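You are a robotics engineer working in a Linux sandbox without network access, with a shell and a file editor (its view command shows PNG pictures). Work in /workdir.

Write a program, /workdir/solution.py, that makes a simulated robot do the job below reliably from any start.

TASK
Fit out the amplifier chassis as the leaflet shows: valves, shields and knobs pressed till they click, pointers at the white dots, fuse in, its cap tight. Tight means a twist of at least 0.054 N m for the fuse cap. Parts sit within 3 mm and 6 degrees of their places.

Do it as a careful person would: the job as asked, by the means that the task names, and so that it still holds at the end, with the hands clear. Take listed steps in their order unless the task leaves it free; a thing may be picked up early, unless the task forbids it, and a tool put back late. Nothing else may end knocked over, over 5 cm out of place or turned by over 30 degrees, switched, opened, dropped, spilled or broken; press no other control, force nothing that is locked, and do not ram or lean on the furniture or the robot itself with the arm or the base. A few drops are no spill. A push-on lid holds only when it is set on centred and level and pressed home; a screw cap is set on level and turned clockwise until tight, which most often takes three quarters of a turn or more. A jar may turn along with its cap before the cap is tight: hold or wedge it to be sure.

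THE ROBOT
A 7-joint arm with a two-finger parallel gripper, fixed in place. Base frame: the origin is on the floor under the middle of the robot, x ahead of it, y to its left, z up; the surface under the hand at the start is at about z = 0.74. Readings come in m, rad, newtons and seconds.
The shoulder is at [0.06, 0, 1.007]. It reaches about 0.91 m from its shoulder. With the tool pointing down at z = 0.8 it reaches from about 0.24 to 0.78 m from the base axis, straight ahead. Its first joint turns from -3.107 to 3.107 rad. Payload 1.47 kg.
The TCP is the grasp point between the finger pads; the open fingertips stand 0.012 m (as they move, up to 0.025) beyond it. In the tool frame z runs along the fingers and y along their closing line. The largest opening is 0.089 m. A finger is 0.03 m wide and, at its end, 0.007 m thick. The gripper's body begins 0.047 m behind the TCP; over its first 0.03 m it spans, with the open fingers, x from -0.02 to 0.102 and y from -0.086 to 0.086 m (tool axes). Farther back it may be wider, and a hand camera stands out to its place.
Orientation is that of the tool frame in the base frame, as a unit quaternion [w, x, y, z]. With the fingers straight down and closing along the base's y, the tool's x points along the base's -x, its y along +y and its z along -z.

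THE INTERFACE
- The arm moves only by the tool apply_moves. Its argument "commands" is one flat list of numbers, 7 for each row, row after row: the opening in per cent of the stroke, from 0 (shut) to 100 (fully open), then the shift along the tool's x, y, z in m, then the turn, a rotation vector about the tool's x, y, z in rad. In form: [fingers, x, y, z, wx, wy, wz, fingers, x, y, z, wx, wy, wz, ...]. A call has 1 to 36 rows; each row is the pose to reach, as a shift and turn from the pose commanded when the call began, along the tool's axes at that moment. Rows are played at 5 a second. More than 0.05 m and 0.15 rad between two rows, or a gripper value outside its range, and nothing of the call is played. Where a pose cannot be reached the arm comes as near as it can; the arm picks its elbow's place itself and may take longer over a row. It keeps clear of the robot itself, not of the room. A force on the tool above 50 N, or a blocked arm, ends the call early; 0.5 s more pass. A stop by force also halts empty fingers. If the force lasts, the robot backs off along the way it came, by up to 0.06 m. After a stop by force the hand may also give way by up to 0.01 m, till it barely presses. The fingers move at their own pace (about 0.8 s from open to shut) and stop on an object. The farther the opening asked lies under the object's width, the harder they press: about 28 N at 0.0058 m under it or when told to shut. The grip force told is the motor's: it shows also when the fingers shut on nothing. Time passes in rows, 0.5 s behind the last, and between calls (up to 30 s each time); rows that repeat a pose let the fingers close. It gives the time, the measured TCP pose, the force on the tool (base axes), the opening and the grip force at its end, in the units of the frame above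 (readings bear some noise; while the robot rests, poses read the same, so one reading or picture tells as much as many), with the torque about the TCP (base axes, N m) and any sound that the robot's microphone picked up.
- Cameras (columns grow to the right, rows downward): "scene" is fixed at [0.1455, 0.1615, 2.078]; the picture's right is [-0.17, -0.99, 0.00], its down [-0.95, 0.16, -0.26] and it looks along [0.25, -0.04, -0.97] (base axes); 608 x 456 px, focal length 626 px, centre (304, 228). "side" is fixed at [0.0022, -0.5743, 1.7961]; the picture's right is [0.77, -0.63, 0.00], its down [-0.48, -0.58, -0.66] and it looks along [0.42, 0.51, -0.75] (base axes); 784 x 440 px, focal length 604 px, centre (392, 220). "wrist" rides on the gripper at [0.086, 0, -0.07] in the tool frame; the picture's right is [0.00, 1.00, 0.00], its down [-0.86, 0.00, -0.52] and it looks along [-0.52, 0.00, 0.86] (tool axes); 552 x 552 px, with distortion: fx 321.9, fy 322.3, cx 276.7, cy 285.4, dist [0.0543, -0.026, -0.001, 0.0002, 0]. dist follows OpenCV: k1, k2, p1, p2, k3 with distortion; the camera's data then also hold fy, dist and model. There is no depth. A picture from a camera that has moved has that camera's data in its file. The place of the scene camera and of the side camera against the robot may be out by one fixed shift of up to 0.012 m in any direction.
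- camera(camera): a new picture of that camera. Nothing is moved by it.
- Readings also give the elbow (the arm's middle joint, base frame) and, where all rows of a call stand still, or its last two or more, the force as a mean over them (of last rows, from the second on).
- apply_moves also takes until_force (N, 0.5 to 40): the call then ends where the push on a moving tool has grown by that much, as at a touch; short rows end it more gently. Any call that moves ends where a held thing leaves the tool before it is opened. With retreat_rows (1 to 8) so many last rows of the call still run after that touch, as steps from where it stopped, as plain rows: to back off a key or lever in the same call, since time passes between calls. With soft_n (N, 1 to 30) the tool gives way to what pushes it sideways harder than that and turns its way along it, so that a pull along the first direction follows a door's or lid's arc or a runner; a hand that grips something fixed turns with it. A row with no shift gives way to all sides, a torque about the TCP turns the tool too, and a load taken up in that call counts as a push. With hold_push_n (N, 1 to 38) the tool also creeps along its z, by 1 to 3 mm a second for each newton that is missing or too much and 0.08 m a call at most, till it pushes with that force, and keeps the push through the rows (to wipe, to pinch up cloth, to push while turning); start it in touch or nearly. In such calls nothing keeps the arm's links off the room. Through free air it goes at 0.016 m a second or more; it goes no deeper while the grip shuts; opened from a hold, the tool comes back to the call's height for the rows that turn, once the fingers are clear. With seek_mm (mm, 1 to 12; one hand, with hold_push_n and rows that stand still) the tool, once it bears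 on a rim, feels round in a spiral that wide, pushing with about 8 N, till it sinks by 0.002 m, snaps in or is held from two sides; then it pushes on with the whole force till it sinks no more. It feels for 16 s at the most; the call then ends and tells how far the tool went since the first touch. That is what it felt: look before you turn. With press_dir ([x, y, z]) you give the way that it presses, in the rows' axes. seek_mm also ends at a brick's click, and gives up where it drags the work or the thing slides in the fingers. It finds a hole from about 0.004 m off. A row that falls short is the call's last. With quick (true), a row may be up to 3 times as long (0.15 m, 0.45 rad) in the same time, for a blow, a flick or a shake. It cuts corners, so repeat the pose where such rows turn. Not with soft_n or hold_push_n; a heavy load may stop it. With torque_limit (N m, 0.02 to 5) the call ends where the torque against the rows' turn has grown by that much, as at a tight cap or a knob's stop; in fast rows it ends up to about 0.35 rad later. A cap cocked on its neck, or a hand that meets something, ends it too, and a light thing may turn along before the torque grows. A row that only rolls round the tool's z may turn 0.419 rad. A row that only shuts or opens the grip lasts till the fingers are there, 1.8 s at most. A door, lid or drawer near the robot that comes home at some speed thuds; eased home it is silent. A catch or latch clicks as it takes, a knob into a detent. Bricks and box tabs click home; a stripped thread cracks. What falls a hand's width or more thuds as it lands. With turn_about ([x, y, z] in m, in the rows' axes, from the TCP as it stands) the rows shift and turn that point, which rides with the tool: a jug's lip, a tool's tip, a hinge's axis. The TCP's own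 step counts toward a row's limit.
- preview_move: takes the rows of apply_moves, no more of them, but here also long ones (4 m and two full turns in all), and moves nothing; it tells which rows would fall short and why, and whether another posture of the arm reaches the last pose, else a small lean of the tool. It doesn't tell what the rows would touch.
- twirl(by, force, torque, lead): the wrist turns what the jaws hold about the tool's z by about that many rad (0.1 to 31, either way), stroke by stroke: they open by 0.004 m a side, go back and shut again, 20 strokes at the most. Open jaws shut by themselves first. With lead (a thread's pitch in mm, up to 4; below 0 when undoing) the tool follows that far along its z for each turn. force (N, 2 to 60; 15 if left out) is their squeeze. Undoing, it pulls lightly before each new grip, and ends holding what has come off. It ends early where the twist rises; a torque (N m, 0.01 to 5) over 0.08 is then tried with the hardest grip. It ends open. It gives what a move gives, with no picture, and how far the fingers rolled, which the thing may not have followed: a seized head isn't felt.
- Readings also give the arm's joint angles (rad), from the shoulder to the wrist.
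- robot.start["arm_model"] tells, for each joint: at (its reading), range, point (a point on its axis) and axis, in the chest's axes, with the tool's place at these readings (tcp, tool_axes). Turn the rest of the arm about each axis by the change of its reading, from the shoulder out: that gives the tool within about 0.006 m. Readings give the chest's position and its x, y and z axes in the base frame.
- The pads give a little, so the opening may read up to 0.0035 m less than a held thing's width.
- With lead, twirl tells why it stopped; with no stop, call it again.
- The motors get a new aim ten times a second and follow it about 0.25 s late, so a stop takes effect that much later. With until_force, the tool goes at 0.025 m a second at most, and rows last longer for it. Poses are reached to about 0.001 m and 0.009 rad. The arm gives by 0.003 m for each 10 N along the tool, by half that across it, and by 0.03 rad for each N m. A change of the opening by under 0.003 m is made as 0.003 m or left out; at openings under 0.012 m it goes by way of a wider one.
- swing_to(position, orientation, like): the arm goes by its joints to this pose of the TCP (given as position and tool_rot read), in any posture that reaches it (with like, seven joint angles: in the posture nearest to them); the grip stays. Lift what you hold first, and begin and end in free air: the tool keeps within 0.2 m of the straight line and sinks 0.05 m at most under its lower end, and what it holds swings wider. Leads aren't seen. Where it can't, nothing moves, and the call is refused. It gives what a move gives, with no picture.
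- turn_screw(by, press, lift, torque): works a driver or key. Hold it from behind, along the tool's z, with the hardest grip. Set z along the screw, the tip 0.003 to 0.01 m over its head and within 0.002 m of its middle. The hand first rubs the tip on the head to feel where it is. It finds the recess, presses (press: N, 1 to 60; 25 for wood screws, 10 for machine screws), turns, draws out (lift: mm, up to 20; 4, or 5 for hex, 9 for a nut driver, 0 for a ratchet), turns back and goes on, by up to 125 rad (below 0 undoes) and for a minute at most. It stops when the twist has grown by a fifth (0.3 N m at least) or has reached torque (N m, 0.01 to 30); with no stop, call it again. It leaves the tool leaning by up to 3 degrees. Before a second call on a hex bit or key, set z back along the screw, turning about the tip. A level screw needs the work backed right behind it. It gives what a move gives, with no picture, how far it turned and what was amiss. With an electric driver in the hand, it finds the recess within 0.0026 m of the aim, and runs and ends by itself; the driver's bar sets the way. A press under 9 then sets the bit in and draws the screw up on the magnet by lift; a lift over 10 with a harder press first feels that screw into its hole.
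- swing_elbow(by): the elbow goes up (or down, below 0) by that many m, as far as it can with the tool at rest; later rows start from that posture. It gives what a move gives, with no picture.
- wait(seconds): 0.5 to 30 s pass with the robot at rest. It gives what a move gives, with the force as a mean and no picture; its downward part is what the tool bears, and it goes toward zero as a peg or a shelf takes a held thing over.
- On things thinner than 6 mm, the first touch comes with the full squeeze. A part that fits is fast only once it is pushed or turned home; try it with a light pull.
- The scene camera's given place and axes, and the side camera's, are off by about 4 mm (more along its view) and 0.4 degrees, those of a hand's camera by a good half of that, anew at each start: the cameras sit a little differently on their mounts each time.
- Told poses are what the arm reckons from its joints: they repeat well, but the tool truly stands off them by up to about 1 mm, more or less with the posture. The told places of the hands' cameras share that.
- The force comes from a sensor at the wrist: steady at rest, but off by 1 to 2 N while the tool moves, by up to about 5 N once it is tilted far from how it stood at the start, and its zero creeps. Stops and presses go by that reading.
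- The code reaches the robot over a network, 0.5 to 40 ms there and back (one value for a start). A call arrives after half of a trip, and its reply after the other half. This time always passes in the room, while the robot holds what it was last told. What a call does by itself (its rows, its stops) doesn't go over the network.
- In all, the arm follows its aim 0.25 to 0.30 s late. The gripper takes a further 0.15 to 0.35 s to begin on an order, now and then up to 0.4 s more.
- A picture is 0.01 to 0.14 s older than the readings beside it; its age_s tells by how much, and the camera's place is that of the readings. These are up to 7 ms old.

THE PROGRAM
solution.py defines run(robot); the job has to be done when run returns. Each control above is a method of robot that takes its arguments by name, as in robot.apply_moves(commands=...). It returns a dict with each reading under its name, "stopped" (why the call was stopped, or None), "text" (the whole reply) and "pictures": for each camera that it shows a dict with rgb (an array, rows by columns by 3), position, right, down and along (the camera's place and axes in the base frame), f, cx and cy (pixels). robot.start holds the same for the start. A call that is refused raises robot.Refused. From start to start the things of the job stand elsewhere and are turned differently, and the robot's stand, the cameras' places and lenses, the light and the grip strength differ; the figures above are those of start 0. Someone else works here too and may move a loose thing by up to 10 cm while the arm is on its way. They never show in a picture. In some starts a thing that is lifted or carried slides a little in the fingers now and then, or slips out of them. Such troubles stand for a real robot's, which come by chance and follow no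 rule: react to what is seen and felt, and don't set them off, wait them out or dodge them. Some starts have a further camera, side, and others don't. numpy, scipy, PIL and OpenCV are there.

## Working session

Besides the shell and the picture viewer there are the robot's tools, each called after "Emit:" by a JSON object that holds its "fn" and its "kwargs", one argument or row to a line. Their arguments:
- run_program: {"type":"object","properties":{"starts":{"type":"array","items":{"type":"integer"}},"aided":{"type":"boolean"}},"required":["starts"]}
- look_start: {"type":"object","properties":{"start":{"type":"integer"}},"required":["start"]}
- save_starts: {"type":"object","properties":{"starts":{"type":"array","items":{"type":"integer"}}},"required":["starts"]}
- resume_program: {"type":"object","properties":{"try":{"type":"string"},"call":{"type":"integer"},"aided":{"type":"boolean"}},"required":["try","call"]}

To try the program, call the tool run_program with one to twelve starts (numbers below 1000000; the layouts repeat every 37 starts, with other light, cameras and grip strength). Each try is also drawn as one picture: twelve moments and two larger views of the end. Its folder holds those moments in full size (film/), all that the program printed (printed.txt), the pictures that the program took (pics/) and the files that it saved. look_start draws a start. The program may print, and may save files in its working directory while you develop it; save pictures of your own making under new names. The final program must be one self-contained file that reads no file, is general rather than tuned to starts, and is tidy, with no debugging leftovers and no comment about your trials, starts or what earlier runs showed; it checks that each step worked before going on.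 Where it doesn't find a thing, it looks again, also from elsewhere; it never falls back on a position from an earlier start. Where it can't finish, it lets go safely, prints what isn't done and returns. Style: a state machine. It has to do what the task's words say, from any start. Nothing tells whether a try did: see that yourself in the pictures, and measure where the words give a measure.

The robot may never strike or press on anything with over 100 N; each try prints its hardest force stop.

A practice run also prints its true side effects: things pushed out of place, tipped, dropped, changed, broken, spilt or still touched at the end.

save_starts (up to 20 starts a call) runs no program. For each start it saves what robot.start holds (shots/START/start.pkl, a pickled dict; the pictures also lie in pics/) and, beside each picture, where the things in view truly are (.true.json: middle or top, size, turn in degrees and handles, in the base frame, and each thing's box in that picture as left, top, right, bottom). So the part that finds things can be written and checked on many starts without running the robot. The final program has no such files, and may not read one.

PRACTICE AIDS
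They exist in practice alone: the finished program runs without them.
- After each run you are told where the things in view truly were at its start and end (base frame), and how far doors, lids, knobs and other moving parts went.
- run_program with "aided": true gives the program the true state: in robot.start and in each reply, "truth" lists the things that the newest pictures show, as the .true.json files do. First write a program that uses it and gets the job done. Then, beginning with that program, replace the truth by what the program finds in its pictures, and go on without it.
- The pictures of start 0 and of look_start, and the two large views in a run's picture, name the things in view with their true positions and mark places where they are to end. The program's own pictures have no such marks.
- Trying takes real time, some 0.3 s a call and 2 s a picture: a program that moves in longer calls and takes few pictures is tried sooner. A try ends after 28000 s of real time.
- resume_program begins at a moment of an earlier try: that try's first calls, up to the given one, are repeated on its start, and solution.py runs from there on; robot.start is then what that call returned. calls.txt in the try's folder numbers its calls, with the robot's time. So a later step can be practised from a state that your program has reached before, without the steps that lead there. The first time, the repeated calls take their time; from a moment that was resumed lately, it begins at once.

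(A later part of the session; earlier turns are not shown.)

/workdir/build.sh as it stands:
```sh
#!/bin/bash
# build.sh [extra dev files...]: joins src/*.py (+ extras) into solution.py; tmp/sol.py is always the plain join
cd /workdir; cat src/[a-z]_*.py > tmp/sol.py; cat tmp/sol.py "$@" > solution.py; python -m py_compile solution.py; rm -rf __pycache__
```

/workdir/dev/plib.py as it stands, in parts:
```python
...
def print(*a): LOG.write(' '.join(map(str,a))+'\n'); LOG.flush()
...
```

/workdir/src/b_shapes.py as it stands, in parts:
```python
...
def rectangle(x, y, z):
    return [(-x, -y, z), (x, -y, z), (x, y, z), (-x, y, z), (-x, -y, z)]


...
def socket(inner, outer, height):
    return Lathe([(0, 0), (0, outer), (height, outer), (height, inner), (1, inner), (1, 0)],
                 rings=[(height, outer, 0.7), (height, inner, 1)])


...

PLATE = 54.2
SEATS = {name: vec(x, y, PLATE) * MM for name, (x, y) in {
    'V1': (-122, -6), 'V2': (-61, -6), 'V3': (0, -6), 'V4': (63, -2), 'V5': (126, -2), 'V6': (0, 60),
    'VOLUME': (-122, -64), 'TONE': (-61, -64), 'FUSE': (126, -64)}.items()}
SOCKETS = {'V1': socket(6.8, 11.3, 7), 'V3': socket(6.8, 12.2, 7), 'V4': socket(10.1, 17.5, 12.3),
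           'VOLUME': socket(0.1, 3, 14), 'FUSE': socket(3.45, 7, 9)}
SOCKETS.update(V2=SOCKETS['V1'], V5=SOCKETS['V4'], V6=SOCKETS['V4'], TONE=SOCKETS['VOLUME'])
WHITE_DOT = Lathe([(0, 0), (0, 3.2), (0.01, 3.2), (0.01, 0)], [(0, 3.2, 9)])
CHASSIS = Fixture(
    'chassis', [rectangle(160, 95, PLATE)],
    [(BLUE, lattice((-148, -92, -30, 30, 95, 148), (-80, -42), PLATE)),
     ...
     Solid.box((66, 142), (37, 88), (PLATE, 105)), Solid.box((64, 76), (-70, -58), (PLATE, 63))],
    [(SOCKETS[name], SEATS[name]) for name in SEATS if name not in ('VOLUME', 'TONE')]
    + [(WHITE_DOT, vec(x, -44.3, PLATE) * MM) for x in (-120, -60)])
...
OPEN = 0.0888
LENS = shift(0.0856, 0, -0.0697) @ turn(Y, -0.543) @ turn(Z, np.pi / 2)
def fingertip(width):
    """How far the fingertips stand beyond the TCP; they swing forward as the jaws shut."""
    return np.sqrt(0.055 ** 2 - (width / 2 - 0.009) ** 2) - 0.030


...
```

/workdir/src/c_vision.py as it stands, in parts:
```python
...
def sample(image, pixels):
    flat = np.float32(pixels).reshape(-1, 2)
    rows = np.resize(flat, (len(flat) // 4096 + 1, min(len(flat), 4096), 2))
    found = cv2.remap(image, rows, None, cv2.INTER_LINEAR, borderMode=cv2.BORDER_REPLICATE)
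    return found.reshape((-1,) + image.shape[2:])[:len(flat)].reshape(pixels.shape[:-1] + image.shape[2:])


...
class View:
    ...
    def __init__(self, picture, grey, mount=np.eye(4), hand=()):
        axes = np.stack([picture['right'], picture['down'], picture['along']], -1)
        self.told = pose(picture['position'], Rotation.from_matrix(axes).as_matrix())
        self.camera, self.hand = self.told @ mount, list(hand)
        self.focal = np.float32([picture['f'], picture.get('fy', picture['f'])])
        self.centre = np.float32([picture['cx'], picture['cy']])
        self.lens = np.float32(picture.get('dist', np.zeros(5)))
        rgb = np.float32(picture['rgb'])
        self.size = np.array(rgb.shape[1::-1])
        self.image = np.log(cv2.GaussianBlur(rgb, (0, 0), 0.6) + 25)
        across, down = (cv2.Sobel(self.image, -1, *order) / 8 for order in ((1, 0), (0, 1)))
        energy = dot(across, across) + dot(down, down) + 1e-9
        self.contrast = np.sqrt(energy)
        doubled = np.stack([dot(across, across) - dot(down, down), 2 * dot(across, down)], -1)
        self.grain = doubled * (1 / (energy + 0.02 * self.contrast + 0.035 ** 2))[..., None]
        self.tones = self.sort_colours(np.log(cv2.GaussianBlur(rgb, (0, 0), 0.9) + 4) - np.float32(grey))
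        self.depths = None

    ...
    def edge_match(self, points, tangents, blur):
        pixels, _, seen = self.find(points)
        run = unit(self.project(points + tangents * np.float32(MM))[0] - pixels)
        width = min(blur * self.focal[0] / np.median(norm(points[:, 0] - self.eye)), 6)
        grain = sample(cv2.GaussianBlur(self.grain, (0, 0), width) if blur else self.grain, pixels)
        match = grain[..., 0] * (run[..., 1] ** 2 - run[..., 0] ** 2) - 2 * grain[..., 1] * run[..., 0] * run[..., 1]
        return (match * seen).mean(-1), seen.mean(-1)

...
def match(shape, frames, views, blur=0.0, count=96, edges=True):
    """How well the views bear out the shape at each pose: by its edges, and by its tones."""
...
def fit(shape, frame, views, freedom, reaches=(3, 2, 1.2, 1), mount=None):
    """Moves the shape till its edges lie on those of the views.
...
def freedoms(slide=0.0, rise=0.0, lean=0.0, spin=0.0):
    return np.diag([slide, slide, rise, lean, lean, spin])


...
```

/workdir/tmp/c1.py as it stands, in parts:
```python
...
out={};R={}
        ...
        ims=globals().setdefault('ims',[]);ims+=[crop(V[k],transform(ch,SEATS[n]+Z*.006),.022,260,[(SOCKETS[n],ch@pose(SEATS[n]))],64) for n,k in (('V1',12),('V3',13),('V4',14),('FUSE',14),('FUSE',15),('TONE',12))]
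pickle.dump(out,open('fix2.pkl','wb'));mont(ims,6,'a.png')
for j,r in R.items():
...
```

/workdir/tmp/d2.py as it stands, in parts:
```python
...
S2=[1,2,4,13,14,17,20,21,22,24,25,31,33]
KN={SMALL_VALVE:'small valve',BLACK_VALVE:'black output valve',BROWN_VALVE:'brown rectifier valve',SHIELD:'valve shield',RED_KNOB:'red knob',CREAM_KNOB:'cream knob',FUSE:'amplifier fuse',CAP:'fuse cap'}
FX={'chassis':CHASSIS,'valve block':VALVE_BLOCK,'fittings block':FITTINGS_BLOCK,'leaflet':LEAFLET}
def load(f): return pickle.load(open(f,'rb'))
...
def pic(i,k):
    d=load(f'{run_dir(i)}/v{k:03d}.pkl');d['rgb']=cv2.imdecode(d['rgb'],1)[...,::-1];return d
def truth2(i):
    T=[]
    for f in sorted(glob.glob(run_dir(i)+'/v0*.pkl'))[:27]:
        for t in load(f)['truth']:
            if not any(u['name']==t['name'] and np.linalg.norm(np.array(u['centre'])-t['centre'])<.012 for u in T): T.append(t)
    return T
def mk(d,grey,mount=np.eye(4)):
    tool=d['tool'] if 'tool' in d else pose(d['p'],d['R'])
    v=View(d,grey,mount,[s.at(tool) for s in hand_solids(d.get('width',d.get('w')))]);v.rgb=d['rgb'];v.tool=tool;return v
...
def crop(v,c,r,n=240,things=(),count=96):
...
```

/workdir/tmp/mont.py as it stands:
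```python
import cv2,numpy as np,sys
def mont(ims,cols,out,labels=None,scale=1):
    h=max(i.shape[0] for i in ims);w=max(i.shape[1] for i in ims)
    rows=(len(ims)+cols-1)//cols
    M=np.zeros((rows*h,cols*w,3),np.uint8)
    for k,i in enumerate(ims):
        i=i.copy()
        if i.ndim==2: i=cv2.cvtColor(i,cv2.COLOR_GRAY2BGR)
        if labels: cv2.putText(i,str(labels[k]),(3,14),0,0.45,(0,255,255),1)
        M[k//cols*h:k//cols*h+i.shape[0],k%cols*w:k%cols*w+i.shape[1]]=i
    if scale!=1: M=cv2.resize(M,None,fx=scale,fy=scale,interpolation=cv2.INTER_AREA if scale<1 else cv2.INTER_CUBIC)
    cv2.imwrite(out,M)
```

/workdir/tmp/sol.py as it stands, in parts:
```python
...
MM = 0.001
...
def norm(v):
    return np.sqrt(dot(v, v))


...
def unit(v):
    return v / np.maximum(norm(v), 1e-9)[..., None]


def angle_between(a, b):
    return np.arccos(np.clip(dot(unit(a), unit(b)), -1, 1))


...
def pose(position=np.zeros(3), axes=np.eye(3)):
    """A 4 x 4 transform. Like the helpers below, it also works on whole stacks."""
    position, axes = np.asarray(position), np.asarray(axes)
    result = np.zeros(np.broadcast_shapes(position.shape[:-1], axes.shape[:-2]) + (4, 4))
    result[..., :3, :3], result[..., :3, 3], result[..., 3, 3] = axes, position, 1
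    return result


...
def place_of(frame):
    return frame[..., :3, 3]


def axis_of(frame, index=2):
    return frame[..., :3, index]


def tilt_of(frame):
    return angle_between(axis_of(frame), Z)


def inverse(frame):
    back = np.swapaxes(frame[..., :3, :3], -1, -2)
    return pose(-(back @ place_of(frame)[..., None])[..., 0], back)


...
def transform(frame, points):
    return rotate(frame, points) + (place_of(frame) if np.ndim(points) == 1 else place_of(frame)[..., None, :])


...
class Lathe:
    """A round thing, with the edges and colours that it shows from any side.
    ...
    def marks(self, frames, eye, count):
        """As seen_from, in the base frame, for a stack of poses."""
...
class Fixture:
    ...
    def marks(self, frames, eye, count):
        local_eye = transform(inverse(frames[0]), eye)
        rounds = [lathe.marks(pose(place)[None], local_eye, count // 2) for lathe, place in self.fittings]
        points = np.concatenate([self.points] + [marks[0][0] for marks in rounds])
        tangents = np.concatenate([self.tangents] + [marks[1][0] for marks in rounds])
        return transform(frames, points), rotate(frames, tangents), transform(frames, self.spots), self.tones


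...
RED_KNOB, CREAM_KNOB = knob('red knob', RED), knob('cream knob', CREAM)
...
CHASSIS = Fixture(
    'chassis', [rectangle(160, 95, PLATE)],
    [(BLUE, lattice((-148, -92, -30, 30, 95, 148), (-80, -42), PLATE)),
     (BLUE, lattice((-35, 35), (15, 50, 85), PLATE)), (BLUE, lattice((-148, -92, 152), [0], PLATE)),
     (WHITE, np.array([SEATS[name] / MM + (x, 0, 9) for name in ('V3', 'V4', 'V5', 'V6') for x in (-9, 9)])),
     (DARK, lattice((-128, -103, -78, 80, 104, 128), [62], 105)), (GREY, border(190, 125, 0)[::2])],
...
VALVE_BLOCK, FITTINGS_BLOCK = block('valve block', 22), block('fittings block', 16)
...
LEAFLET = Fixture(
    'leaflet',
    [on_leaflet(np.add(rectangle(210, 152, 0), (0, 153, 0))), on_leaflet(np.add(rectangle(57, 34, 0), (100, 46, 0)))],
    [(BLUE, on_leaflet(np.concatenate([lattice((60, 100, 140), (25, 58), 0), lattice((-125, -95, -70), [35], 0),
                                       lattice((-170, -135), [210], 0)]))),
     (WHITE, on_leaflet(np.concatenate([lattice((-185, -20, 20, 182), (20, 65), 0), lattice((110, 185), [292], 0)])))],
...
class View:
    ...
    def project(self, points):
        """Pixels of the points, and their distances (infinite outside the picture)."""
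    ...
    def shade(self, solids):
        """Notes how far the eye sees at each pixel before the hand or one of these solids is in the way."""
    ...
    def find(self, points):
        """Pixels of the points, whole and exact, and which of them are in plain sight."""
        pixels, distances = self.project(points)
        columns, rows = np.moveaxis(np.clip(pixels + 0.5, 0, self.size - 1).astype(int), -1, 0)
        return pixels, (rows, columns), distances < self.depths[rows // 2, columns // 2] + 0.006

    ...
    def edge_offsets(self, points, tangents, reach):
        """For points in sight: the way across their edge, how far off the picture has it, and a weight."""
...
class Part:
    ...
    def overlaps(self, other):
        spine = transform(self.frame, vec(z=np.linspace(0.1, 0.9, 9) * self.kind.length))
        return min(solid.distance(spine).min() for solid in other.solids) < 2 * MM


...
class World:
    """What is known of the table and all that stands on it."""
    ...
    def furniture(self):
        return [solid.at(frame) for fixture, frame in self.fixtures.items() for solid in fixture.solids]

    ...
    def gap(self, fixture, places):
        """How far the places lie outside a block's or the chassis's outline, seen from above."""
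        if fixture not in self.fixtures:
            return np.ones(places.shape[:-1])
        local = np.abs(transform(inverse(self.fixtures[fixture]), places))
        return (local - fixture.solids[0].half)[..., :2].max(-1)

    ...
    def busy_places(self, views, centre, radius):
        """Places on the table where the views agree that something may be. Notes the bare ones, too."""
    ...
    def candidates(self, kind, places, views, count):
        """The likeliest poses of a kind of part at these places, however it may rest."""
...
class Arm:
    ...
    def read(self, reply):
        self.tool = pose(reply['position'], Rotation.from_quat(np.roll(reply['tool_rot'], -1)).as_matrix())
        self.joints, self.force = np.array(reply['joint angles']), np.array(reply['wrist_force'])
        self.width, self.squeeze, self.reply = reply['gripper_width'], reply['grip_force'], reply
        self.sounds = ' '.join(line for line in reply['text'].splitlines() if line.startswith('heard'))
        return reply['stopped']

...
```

View /workdir/tmp/a.png

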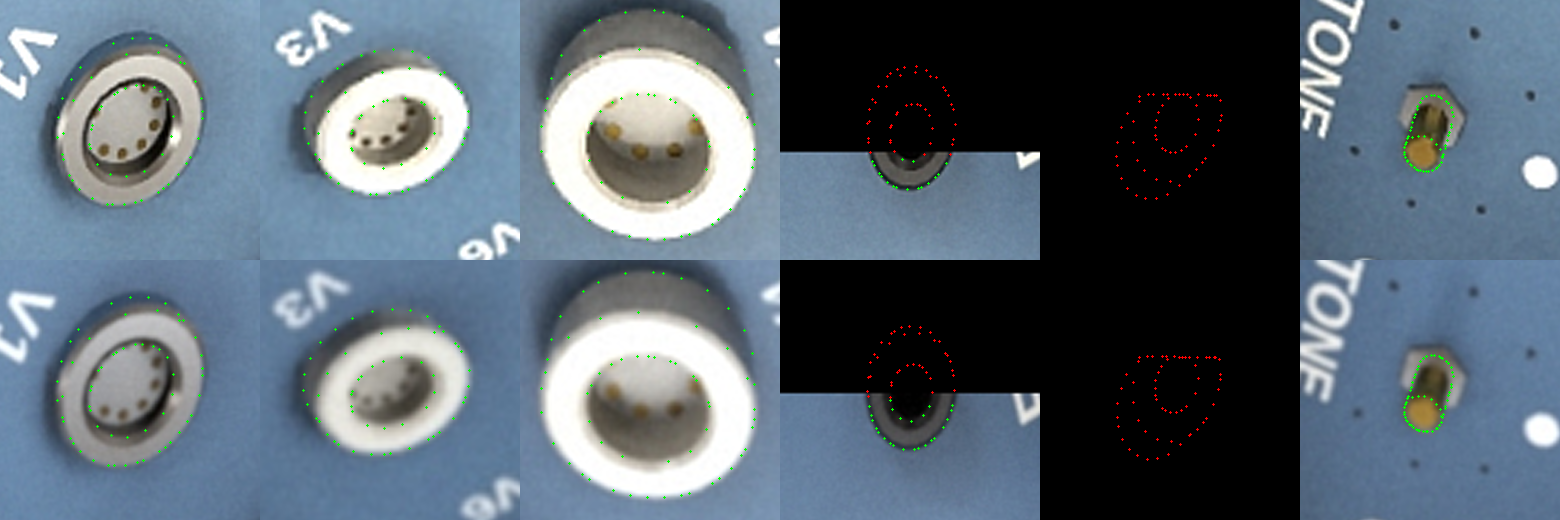

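```bash
cd /workdir && python - <<'E'
s=open('src/b_shapes.py').read()
s=s.replace("PLATE = 54.2","PLATE = 55").replace("socket(6.8, 11.3, 7), 'V3': socket(6.8, 12.2, 7), 'V4': socket(10.1, 17.5, 12.3)","socket(6.9, 11.3, 7.2), 'V3': socket(6.8, 12.2, 6.7), 'V4': socket(10, 17.6, 12.3)").replace("socket(3.45, 7, 9)","socket(3.1, 7.1, 8.7)").replace("3.2), (0.01, 3.2), (0.01, 0)], [(0, 3.2, 9)]","3.1), (0.01, 3.1), (0.01, 0)], [(0, 3.1, 9)]").replace("-44.3","-44.1").replace("rectangle(160, 95, PLATE)","rectangle(159, 94, PLATE)")
s=s.replace("[(SOCKETS[name], SEATS[name]) for name in SEATS if name not in ('VOLUME', 'TONE')]","[(SOCKETS[name], SEATS[name]) for name in SEATS]")
open('src/b_shapes.py','w').write(s)
E
./build.sh; cd tmp; export OMP_NUM_THREADS=1; python c1.py | cut -c1-110 | tail -16; cat > c2.py <<'E'
from d2 import *
FIX=load('fix2.pkl');ims=[]
h,t=OPEN/2*1000,fingertip(OPEN)*1000
L=[[(15.5,h+1.5,t),(15.5,h+5.5,t)],[(10,h,t),(-10,h,t)],[(-15.5,h,t-5),(-15.5,h,t-28)],[(15.5,h+7,t-3),(15.5,h+7,t-9)],[(15.5,h+13,t-18),(15.5,h+13,t-32)]]
for i in S2:
    grey,mount,F=FIX[i];r=[]
    V=[mk(pic(i,k),grey,mount) for k in (3,8,12,25)]
    for v in V: v.hand=[];v.shade([])
    im=cv2.resize(V[0].rgb[330:530,:200,::-1],None,fx=2,fy=2,interpolation=cv2.INTER_CUBIC)
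    for s in (-1,1):
        for a,b in np.array(L)*[1,s,1]*MM:
            o=[]
            for v in V:
                P=transform(v.told@inverse(LENS),np.linspace(a,b,8));_,_,of,m,_=v.edge_offsets(P,0*P+unit(P[-1]-P[0]),4);o+=list(of)
            r.append(np.median(o)*1000)
            for q in v.project(P)[0]: cv2.circle(im,tuple(np.int32((q-(0,330)+.5)*2)),1,(0,255,0),-1)
    print('%2d'%i,np.array(r));ims.append(im)
mont(ims[:4],4,'a.png')
E
python c2.py
```

```text
1 [-0.11  0.04 -0.07 -0.15] [-0.99  1.86  1.15 -3.08  0.52 -2.21] [array([-3.,  1.,  0.,  0.]), array([-1.,  3
2 [-0.49 -0.05 -0.09  0.38] [ 1.13 -0.17 -1.05  2.21  0.6  -1.  ] [array([-0.,  1.,  0., -1.]), array([ 2.,  1
4 [ 1.07 -1.09 -1.02 -0.2 ] [ 0.93  0.7   0.61  1.63  1.18 -3.45] [array([ 2., -1.,  0., -0.]), array([ 0., -3
13 [-0.03 -0.56  0.96 -0.  ] [ 0.12 -0.34  0.46  2.71  3.24 -5.18] [array([ 2., -2.,  0.,  0.]), array([ 0., -
14 [ 0.08 -0.45 -0.98 -0.49] [-0.23 -1.45 -6.47 -0.2   2.8   1.35] [array([ 1., -5.,  0., -1.]), array([-2., -
17 [ 0.13 -0.43  0.16 -0.06] [-0.25  0.67  4.16 -1.    1.76  3.55] [array([-0., -1.,  0., -0.]), array([-1., -
20 [-0.72 -0.1  -0.   -0.27] [-0.73 -0.56  0.41 -4.97 -2.    1.89] [array([-2.,  1.,  0., -1.]), array([0., 3.
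21 [-0.19 -0.67 -0.03 -0.19] [0.99 1.26 0.4  3.76 3.08 0.36] [array([ 1., -2.,  0., -1.]), array([-2., -2.,  0
22 [-0.03  0.62 -0.5   0.47] [ 0.71  0.31  0.77 -1.05  1.28 -0.89] [array([-2., -1.,  0., -0.]), array([-2.,  
24 [-0.82  0.35 -0.44  0.04] [-0.49  0.01  4.62 -1.66 -1.26 -0.89] [array([-2.,  0.,  0., -0.]), array([-1.,  
25 [-0.38  0.19 -0.18  0.18] [ 1.16 -0.19 -7.76 -4.19  0.92 -0.94] [array([-0., -5.,  0., -1.]), array([-0.,  
 1 [ 1.47 -0.54 -0.18  0.01 -0.   -1.32  0.91  0.64  0.31 -0.05]
 2 [ 1.36 -0.63 -0.54  0.01 -0.06 -1.33  0.75  0.59  0.08 -0.12]
 4 [ 1.19 -0.39 -0.26  0.02 -0.34 -1.18  0.77  0.71  0.33  0.27]
13 [ 1.67 -0.92 -0.47 -0.23  0.01 -1.37  0.57  0.28 -0.06 -0.1 ]
14 [ 1.4  -0.77 -0.69 -0.15  0.01 -1.61  0.41  0.13 -0.43 -0.03]
17 [ 1.68 -0.92 -0.48 -0.08 -0.07 -1.7   0.92  0.44  0.03 -0.12]
20 [ 1.18 -0.88 -0.85 -0.5   0.26 -1.35  0.49  0.25 -0.01 -0.03]
21 [ 1.63 -0.48 -0.04  0.16 -0.18 -1.46  1.05  0.75  0.35  0.14]
22 [ 1.04 -0.19 -0.1   0.12  0.11 -0.93  0.85  0.99  0.58 -0.05]
24 [ 1.73 -0.55 -0.12  0.24  0.01 -1.4   1.1   0.87  0.26 -0.02]
25 [ 1.54 -0.41 -0.14  0.17 -0.13 -1.41  0.93  0.72  0.37 -0.23]
31 [ 1.75 -0.98 -0.51  0.02  0.03 -1.85  0.9   0.5  -0.16 -0.18]
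33 [ 1.06 -0.54 -0.35 -0.19 -0.16 -1.24  0.59  0.5   0.17 -0.05]Traceback (most recent call last):
  File "/workdir/tmp/c1.py", line 16, in <module>
    P,N,o,m,px=v.edge_offsets(transform(ch,CHASSIS.points),rotate(ch,CHASSIS.tangents),2);R.setdefault('e',[]).append(np.c_[transform(inverse(ch),P)*1000,rotate(inverse(ch),N),o*1000,m])
               ~~~~~~~~~~~~~~^^^^^^^^^^^^^^^^^^^^^^^^^^^^^^^^^^^^^^^^^^^^^^^^^^^^^^^^^^^^
  File "/workdir/tmp/sol.py", line 513, in edge_offsets
    strip = sum(sample(self.image, self.project(line + k * beside)[0]) for k in (-1, 0, 1)) / 3
            ~~~^^^^^^^^^^^^^^^^^^^^^^^^^^^^^^^^^^^^^^^^^^^^^^^^^^^^^^^^^^^^^^^^^^^^^^^^^^^^
  File "/workdir/tmp/sol.py", line 513, in <genexpr>
    strip = sum(sample(self.image, self.project(line + k * beside)[0]) for k in (-1, 0, 1)) / 3
                ~~~~~~^^^^^^^^^^^^^^^^^^^^^^^^^^^^^^^^^^^^^^^^^^^^^^^^
  File "/workdir/tmp/sol.py", line 408, in sample
    found = cv2.remap(image, rows, None, cv2.INTER_LINEAR, borderMode=cv2.BORDER_REPLICATE)
cv2.error: OpenCV(4.12.0) /io/opencv/modules/imgproc/src/imgwarp.cpp:1703: error: (-215:Assertion failed) !_map1.empty() in function 'remap'
```

View /workdir/tmp/a.png

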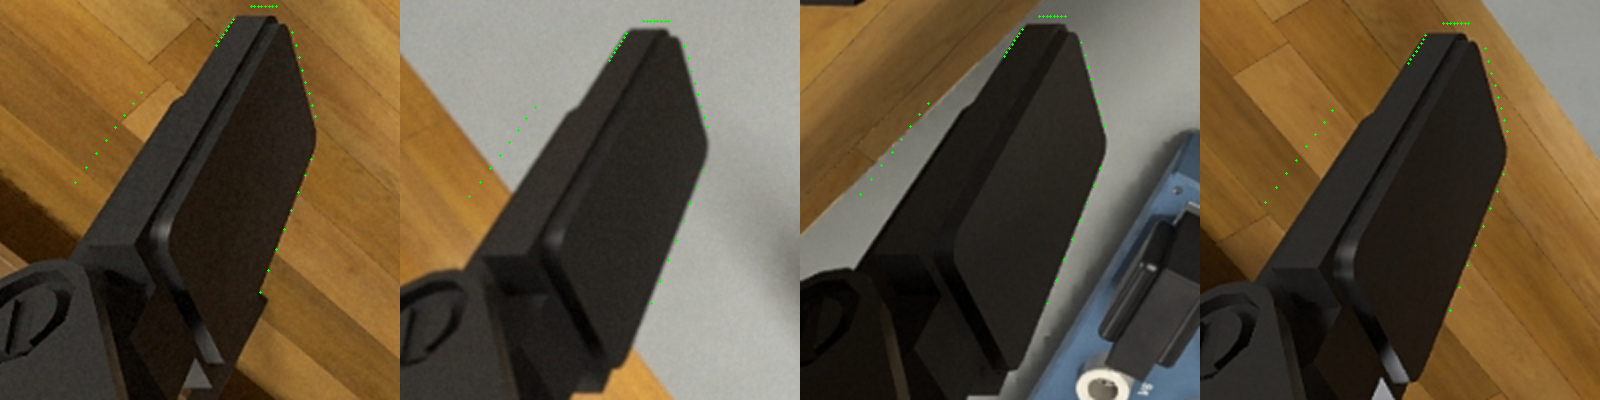

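```bash
cd /workdir && sed -i 's/min(len(flat), 4096), 2))/min(len(flat) + 1, 4096), 2))/' src/c_vision.py && ./build.sh; cd tmp; rm a.png; export OMP_NUM_THREADS=1; python c1.py | tail -15 | cut -c1-120; cat > c3.py <<'E'
from d2 import *
FIX=load('fix2.pkl')
def world(i):
    grey,mount,F=FIX[i];w=World();w.fixtures={FX[n]:f.copy() for n,f in F.items()}
    for f in w.fixtures.values(): f[2,3]=w.table
    V=[mk(pic(i,k),grey,mount).shade(w.furniture()) for k in range(3,28) if k!=9]
    for fx in (VALVE_BLOCK,FITTINGS_BLOCK,LEAFLET): w.fixtures[fx]=fit(fx,w.fixtures[fx],V,freedoms(.005,spin=.03),(6,4,2,1))[0]
    for v in V: v.shade(w.furniture())
    return w,V
if __name__=='__main__':
  for i in map(int,sys.argv[1:]):
    T=truth2(i);w,V=world(i);out=[];t0=time.time();print(i)
    for fx,kinds in ((VALVE_BLOCK,list(KN)[:3]),(FITTINGS_BLOCK,list(KN)[3:])):
      c=place_of(w.fixtures[fx]);U=min((V[6:12],V[18:24]),key=lambda U:norm(U[0].eye-c))
      P=w.busy_places(U,c,.25);P=P[(w.gap(fx,P)<.12)&(w.gap(CHASSIS,P)>0)]
      for kind in kinds:
        n=KN[kind];C=sorted(w.candidates(kind,P,U,10),key=lambda p:-p.merit);s='';keep=[]
        for p in C:
            if any(p.overlaps(q) for q in keep): continue
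            keep.append(p)
            t=min(T,key=lambda t:norm(p.middle-t['centre']));d=norm(p.middle-t['centre'])*1000
            e,tn=match(kind.shape,p.frame[None],U);ok=t['name']==n and d<6
            if ok: out.append((n,p.frame))
            if ok or len(keep)<=sum(t['name']==n for t in T)+1: s+=f" {'*' if ok else t['name'][:5] if d<30 else '-'}{p.merit*100:.0f}"+(f"(t{np.degrees(tilt_of(p.frame)):.0f}/{t['tilt']})" if ok and abs(np.degrees(tilt_of(p.frame))-t['tilt'])>6 else '')
        print('  ',kind.name[:6],s,end=';')
    print('   %.1fs'%(time.time()-t0));pickle.dump(out,open(f'det{i}.pkl','wb'))
E
(python c3.py 1 2 4 13 14 17 > o1 & python c3.py 20 21 22 24 25 31 33 > o2; wait); cat o1 o2
```

```text
0 [-122.05   -6.08] [(6.67, 6.48), (11.62, -0.47), (11.21, 7.68)] mad 0.23
1 [-61.    -6.14] [(6.68, 6.53), (11.84, -0.25), (11.27, 7.65)] mad 0.22
2 [ 0.01 -6.05] [(6.69, 6.42), (11.88, -0.27), (12.2, 6.79)] mad 0.14
3 [63.03 -2.01] [(10.01, 12.12), (17.44, -0.07), (17.58, 12.43)] mad 0.14
4 [126.03  -2.09] [(9.97, 12.37), (17.38, -0.0), (17.56, 12.53)] mad 0.17
5 [-0.01 59.95] [(9.92, 12.23), (17.43, 0.03), (17.62, 12.45)] mad 0.16
6 [-121.89  -64.05] [(2.44, -1.01), (2.71, 13.17)] mad 0.30
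7 [-60.97 -64.08] [(2.03, -1.67), (2.65, 13.21)] mad 0.27
8 [126.09 -64.01] [(3.05, 8.64), (7.03, 0.32), (7.2, 8.56)] mad 0.22
9 [-120.03  -44.05] [(3.14, -0.0)] mad 0.13
10 [-60.04 -44.03] [(3.08, 0.01)] mad 0.11
edge 0 1 [-1.07 -0.64  0.31]
edge 0 -1 [-1.04 -0.57 -0.16]
edge 1 1 [-1.28 -1.03 -0.64]
edge 1 -1 [-1.11 -0.1   0.41]
1
   small   *53 *52 *42 black27;   black   *75 *74 brown52;   brown   *35 black22;   shield  *45 *43 -29;   red kn  *60;   cream   *63 -8;   fuse  -25 -23;   fuse c  *70 -24;   23.2s
2
   small   *46 *45 *44 black31;   black   *72 *62 brown42;   brown   *36 black17;   shield  *45 *36 valve21;   red kn  *56;   cream   *63 -10;   fuse  -27 -26;   fuse c  *74 -17;   14.0s
4
   small   *48 *48 *48 black34;   black   *79 *54 brown49;   brown   *40 black19;   shield  *59 -35;   red kn  *57;   cream   *60 valve10;   fuse  -27 -26;   fuse c  *85 -22;   12.9s
13
   small   *59 *55 *50 black32;   black   *79 *59 brown50;   brown   *40 black20;   shield  *47 *42 cream15;   red kn  *55;   cream   *57 valve9;   fuse  -26 -25;   fuse c  *74 -22;   12.0s
14
   small   *53 *52 *43 black32;   black   *77 *74 brown53;   brown   *42 black20;   shield  *52 -25 fuse 19;   red kn  *54;   cream   *58 -23;   fuse  -24 -23;   fuse c  *86 -38;   10.2s
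17
   small   *56 *53 *51 -34;   black   *76 *64 brown48;   brown   *42 black19;   shield  *69;   red kn  *61;   cream   *58 -12;   fuse  -25 -25;   fuse c  *77 -25;   12.2s
20
   small   *56 *46 *46 black30;   black   *78 brown51 *51;   brown   *41 black20;   shield  *52 *46 fuse 14;   red kn  *62;   cream   *60 -11;   fuse  -26 -20;   fuse c  *79 -32;   23.1s
21
   small   *52 *50 *48 black30;   black   *78 *74 brown49;   brown   *38 black19;   shield  *49 *42 cream16;   red kn  *59;   cream   *67 -8;   fuse  -22 -21;   fuse c  *68 -23;   12.7s
22
   small   *57 *46 *44 black32;   black   *75 *69 brown47;   brown   *39 black20;   shield  *53 *48;   red kn  *58;   cream   *57 valve15;   fuse  -27 -25;   fuse c  *70 -16;   12.7s
24
   small   *58 *53 *48 black30;   black   *75 *62 brown47;   brown   *38 -19;   shield  *52 -16;   red kn  *59;   cream   *58 -18;   fuse  -28 -27;   fuse c  *74 -18;   12.8s
25
   small   *66 *55 *44 -31;   black   *76 *69 brown49;   brown   *43 black19;   shield  *47 *46 -25;   red kn  *60;   cream   *58 -8;   fuse  -27 -26;   fuse c  *82 cream33;   11.5s
31
   small   *48 *45 *44 black24;   black   *74 *72 brown48;   brown   *37 black19;   shield  *58 *47;   red kn  *55;   cream   *56 valve12;   fuse  -29 -27;   fuse c  *72 -22;   12.4s
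33
   small   *47 *45 *41 black33;   black   *75 *54 brown49;   brown   *39 black22;   shield  *48(t105/73) *47 fuse 20;   red kn  *57;   cream   *58 valve15;   fuse  -25 -19;   fuse c  *78 -27;   11.5s
```

```bash
cd /workdir/tmp; export OMP_NUM_THREADS=1; cat > c4.py <<'E'
from c3 import *
ims=[];L=[]
for i in (2,24):
    T=truth2(i);w,V=world(i);D=load(f'det{i}.pkl');seen=set()
    t=[t for t in T if 'amplifier fuse'==t['name']][0];D.append((t['name'],pose([*t['centre'][:2],w.table+.005])))
    for n,f in D:
        kind=[k for k in KN if KN[k]==n][0];key=(n,tilt_of(f)>1)
        if key in seen or kind is RED_KNOB: continue
        seen.add(key);c=Part(kind,f).middle
        U=[v for v in V[6:] if v.find(kind.shape.marks(f[None],v.eye,32)[0][0])[2].mean()>.6 and norm(v.eye-c)<.3]
        f=fit(kind.shape,f,U,freedoms(.002,.002,.05,.05) if key[1] else freedoms(.002),(2,1.2,1))[0]
        U.sort(key=lambda v:-np.sin(angle_between(v.eye-c,axis_of(f)))/norm(v.eye-c))
        ims.append(crop(U[0],c,kind.length*.55+.005,320,[(kind.shape,f)],72));L.append(f'{i} {n}')
mont(ims,6,'a.png',L)
E
python c4.py
```

```text
(no output)
```

View /workdir/tmp/a.png

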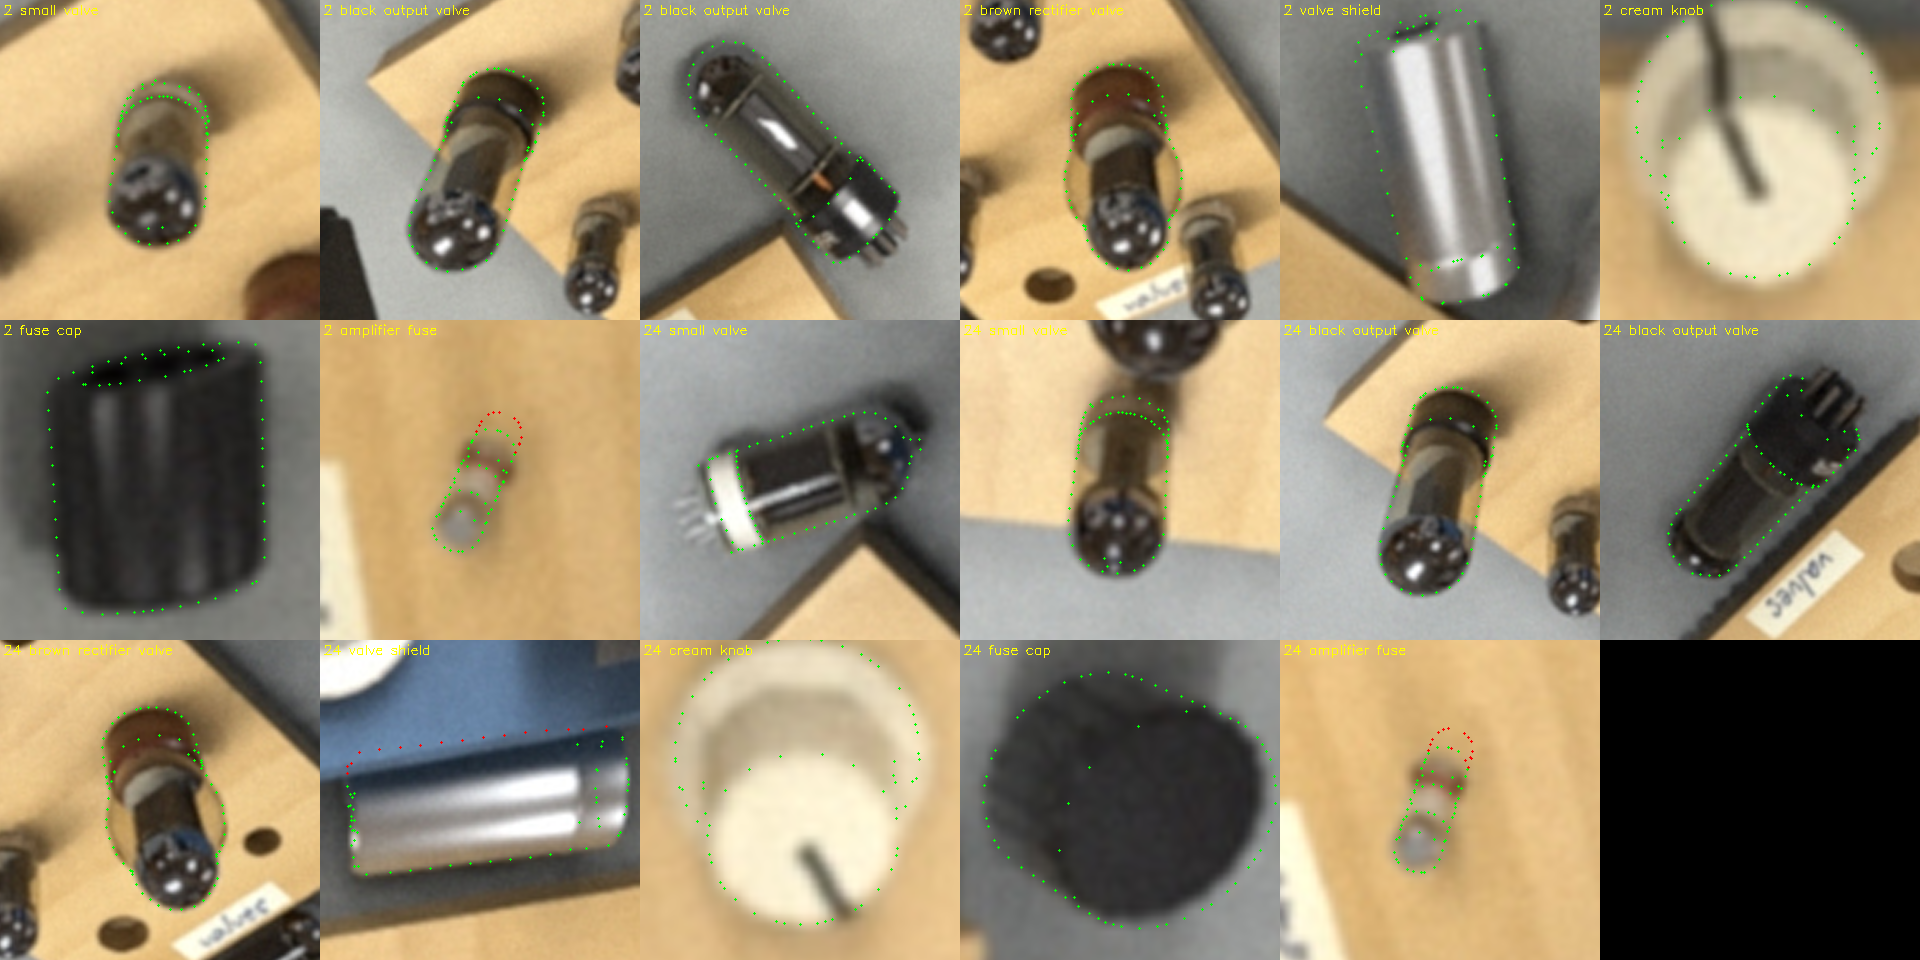

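```bash
cd /workdir/tmp; rm a.png; export OMP_NUM_THREADS=1; sed -i 's/self.image = np.log(cv2.GaussianBlur(rgb, (0, 0), 0.6) + 25)/self.image = 1.3 * np.log(cv2.GaussianBlur(rgb, (0, 0), 0.6) + 70)/' ../src/c_vision.py; ../build.sh; cat > c5.py <<'E'
from c3 import *
def dome(a0,r,a1,n=4): return [(a0+(a1-a0)*np.sin(x),r*np.cos(x)) for x in np.linspace(0,np.pi/2,n+1)]
M={
'small valve':(dict(R=10.4,lo=11,hi=17.5,d0=45,d1=54.3,g=44),lambda R,lo,hi,d0,d1,g:Lathe([(0,0),(0,6),(7,6),(7,R-1),(9,R)]+dome(d0,R,d1),[(lo,R+.1,1),(hi,R+.1,1.5),(g,R+.1,.7)],faint=7.5)),
'black output valve':(dict(B=16,lo=12,hi=31,R=14,d0=78,d1=91,g=76),lambda B,lo,hi,R,d0,d1,g:Lathe([(0,0),(0,9.5),(lo,9.5),(lo,B),(hi,B),(hi,R)]+dome(d0,R,d1),[(hi,B,.7),(lo,B,.5),(g,R+.1,.7)],faint=9)),
'brown rectifier valve':(dict(B=16,hi=29,N=13.5,a=52,R=18.3,s=68,D=12.5,d0=74,d1=85),lambda B,hi,N,a,R,s,D,d0,d1:Lathe([(0,0),(0,9.5),(12,9.5),(12,B),(hi,B),(hi,N),(a-5,R),(a+5,R),(s,D)]+dome(d0,D,d1),[(hi,B,.7),(s+2,D+.1,.7)],faint=9)),
'valve shield':(dict(C=13.3,c=10.5,R=14,L=62,h=5.8),lambda C,c,R,L,h:Lathe([(L-1,0),(L-1,C-.8),(0,C-.8),(0,C),(c-.5,C),(c+.5,R),(L,R),(L,0)],[(L,R,.7),(L,h,2),(0,C-.4,1),(c,R,.5)])),
'cream knob':(dict(S=12.5,h=1.5,h2=3.5,B=9.8,R=9.2,L=20),lambda S,h,h2,B,R,L:Lathe([(0,0),(0,S),(h,S),(h2,B),(L,R),(L,0)],[(L,R,.7),(h2,B+.1,.5)])),
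'fuse cap':(dict(R=10.8,R2=10.8,L=23,b=7.5),lambda R,R2,L,b:Lathe([(8,0),(8,b),(0,b),(0,R),(L,R2),(L,0)],[(L,R2,.3),(0,b,.7)])),
'amplifier fuse':(dict(R=3.1,L=32,c=26,hi=18,lo=14),lambda R,L,c,hi,lo:Lathe([(0,0),(0,R),(L,R),(L,0)],[(c,R,1),(hi,R,1),(lo,R,1)],faint=11))}
M['red knob']=M['cream knob']
def small(v,c):
    v.tones=np.zeros((1,1,9),np.uint8);return v
I={n:[] for n in M}
for i in (2,4,13,14,17,21,24,25):
    T=truth2(i);w,V=world(i);D=load(f'det{i}.pkl')
    t=[t for t in T if 'amplifier fuse'==t['name']][0];D.append((t['name'],pose([*t['centre'][:2],w.table+.005])))
    for n,f in D:
        if n.split()[0] not in sys.argv[1:]: continue
        kind=[k for k in KN if KN[k]==n][0];c=Part(kind,f).middle
        U=[v for v in V[6:12]+V[18:] if v.find(kind.shape.marks(f[None],v.eye,32)[0][0])[2].mean()>.6 and norm(v.eye-c)<.3]
        for v in U: v.tones=v.rgb=v.contrast=None
        if len(U)>1: I[n].append([f,U])
for n,(par,make) in M.items():
    if not I[n]: continue
    def score(p):
        l=make(**p);s=np.zeros(2)
        for f,U in I[n]:
            for v in U: s+=np.ravel(v.edge_match(*l.marks(f[None],v.eye,96)[:2],0))
        return s[0]/s[1]
    for rnd,st in enumerate((1.,.5,.25)):
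        l=make(**par)
        for x in I[n]: x[0]=fit(l,x[0],x[1],freedoms(.002,.001,.03,.05) if 1<tilt_of(x[0])<2.2 else freedoms(.002,.0003),(2,1.2,1))[0]
        best=score(par)
        if rnd==0:b0=best
        for k in par:
            for sg in (1,-1):
                for _ in range(4):
                    q=dict(par);q[k]+=sg*st*(2 if par[k]>25 else 1)
                    s=score(q) if q[k]>0 else 0
                    if s>best: best,par=s,q
                    else: break
    print(n,len(I[n]),'%.3f->%.3f'%(b0,best),par,flush=True)
E
(python c5.py small black brown > o1 2>&1 & python c5.py valve cream red fuse amplifier > o2 2>&1; wait); cat o1 o2
```

```text
small valve 17 0.612->0.640 {'R': 10.65, 'lo': 10.5, 'hi': 16.75, 'd0': 45.5, 'd1': 55.8, 'g': 45.0}
black output valve 11 0.725->0.758 {'B': 16, 'lo': 12, 'hi': 31, 'R': 14.75, 'd0': 77.0, 'd1': 91, 'g': 78.0}
/workdir/tmp/sol.py:206: RuntimeWarning: invalid value encountered in scalar divide
  rise, flare = (h1 - h0) / size, (r1 - r0) / size
brown rectifier valve 7 0.633->0.707 {'B': 15.75, 'hi': 29.5, 'N': 15.5, 'a': 53.5, 'R': 18.3, 's': 68.0, 'D': 11.5, 'd0': 74, 'd1': 85}
valve shield 10 0.507->0.511 {'C': 13.3, 'c': 10.5, 'R': 14, 'L': 63.0, 'h': 5.8}
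fuse cap 4 0.694->0.750 {'R': 10.55, 'R2': 10.8, 'L': 20.75, 'b': 7.5}
amplifier fuse 6 0.287->0.520 {'R': 4.1, 'L': 29.5, 'c': 29.0, 'hi': 22.0, 'lo': 11.5}
```

```bash
cd /workdir/tmp; python - <<'E'
from d2 import *
mont([pic(24,k)['rgb'][...,::-1] for k in list(range(10,28))],6,'a.png',list(range(10,28)),.55)
E
```

```text
(no output)
```

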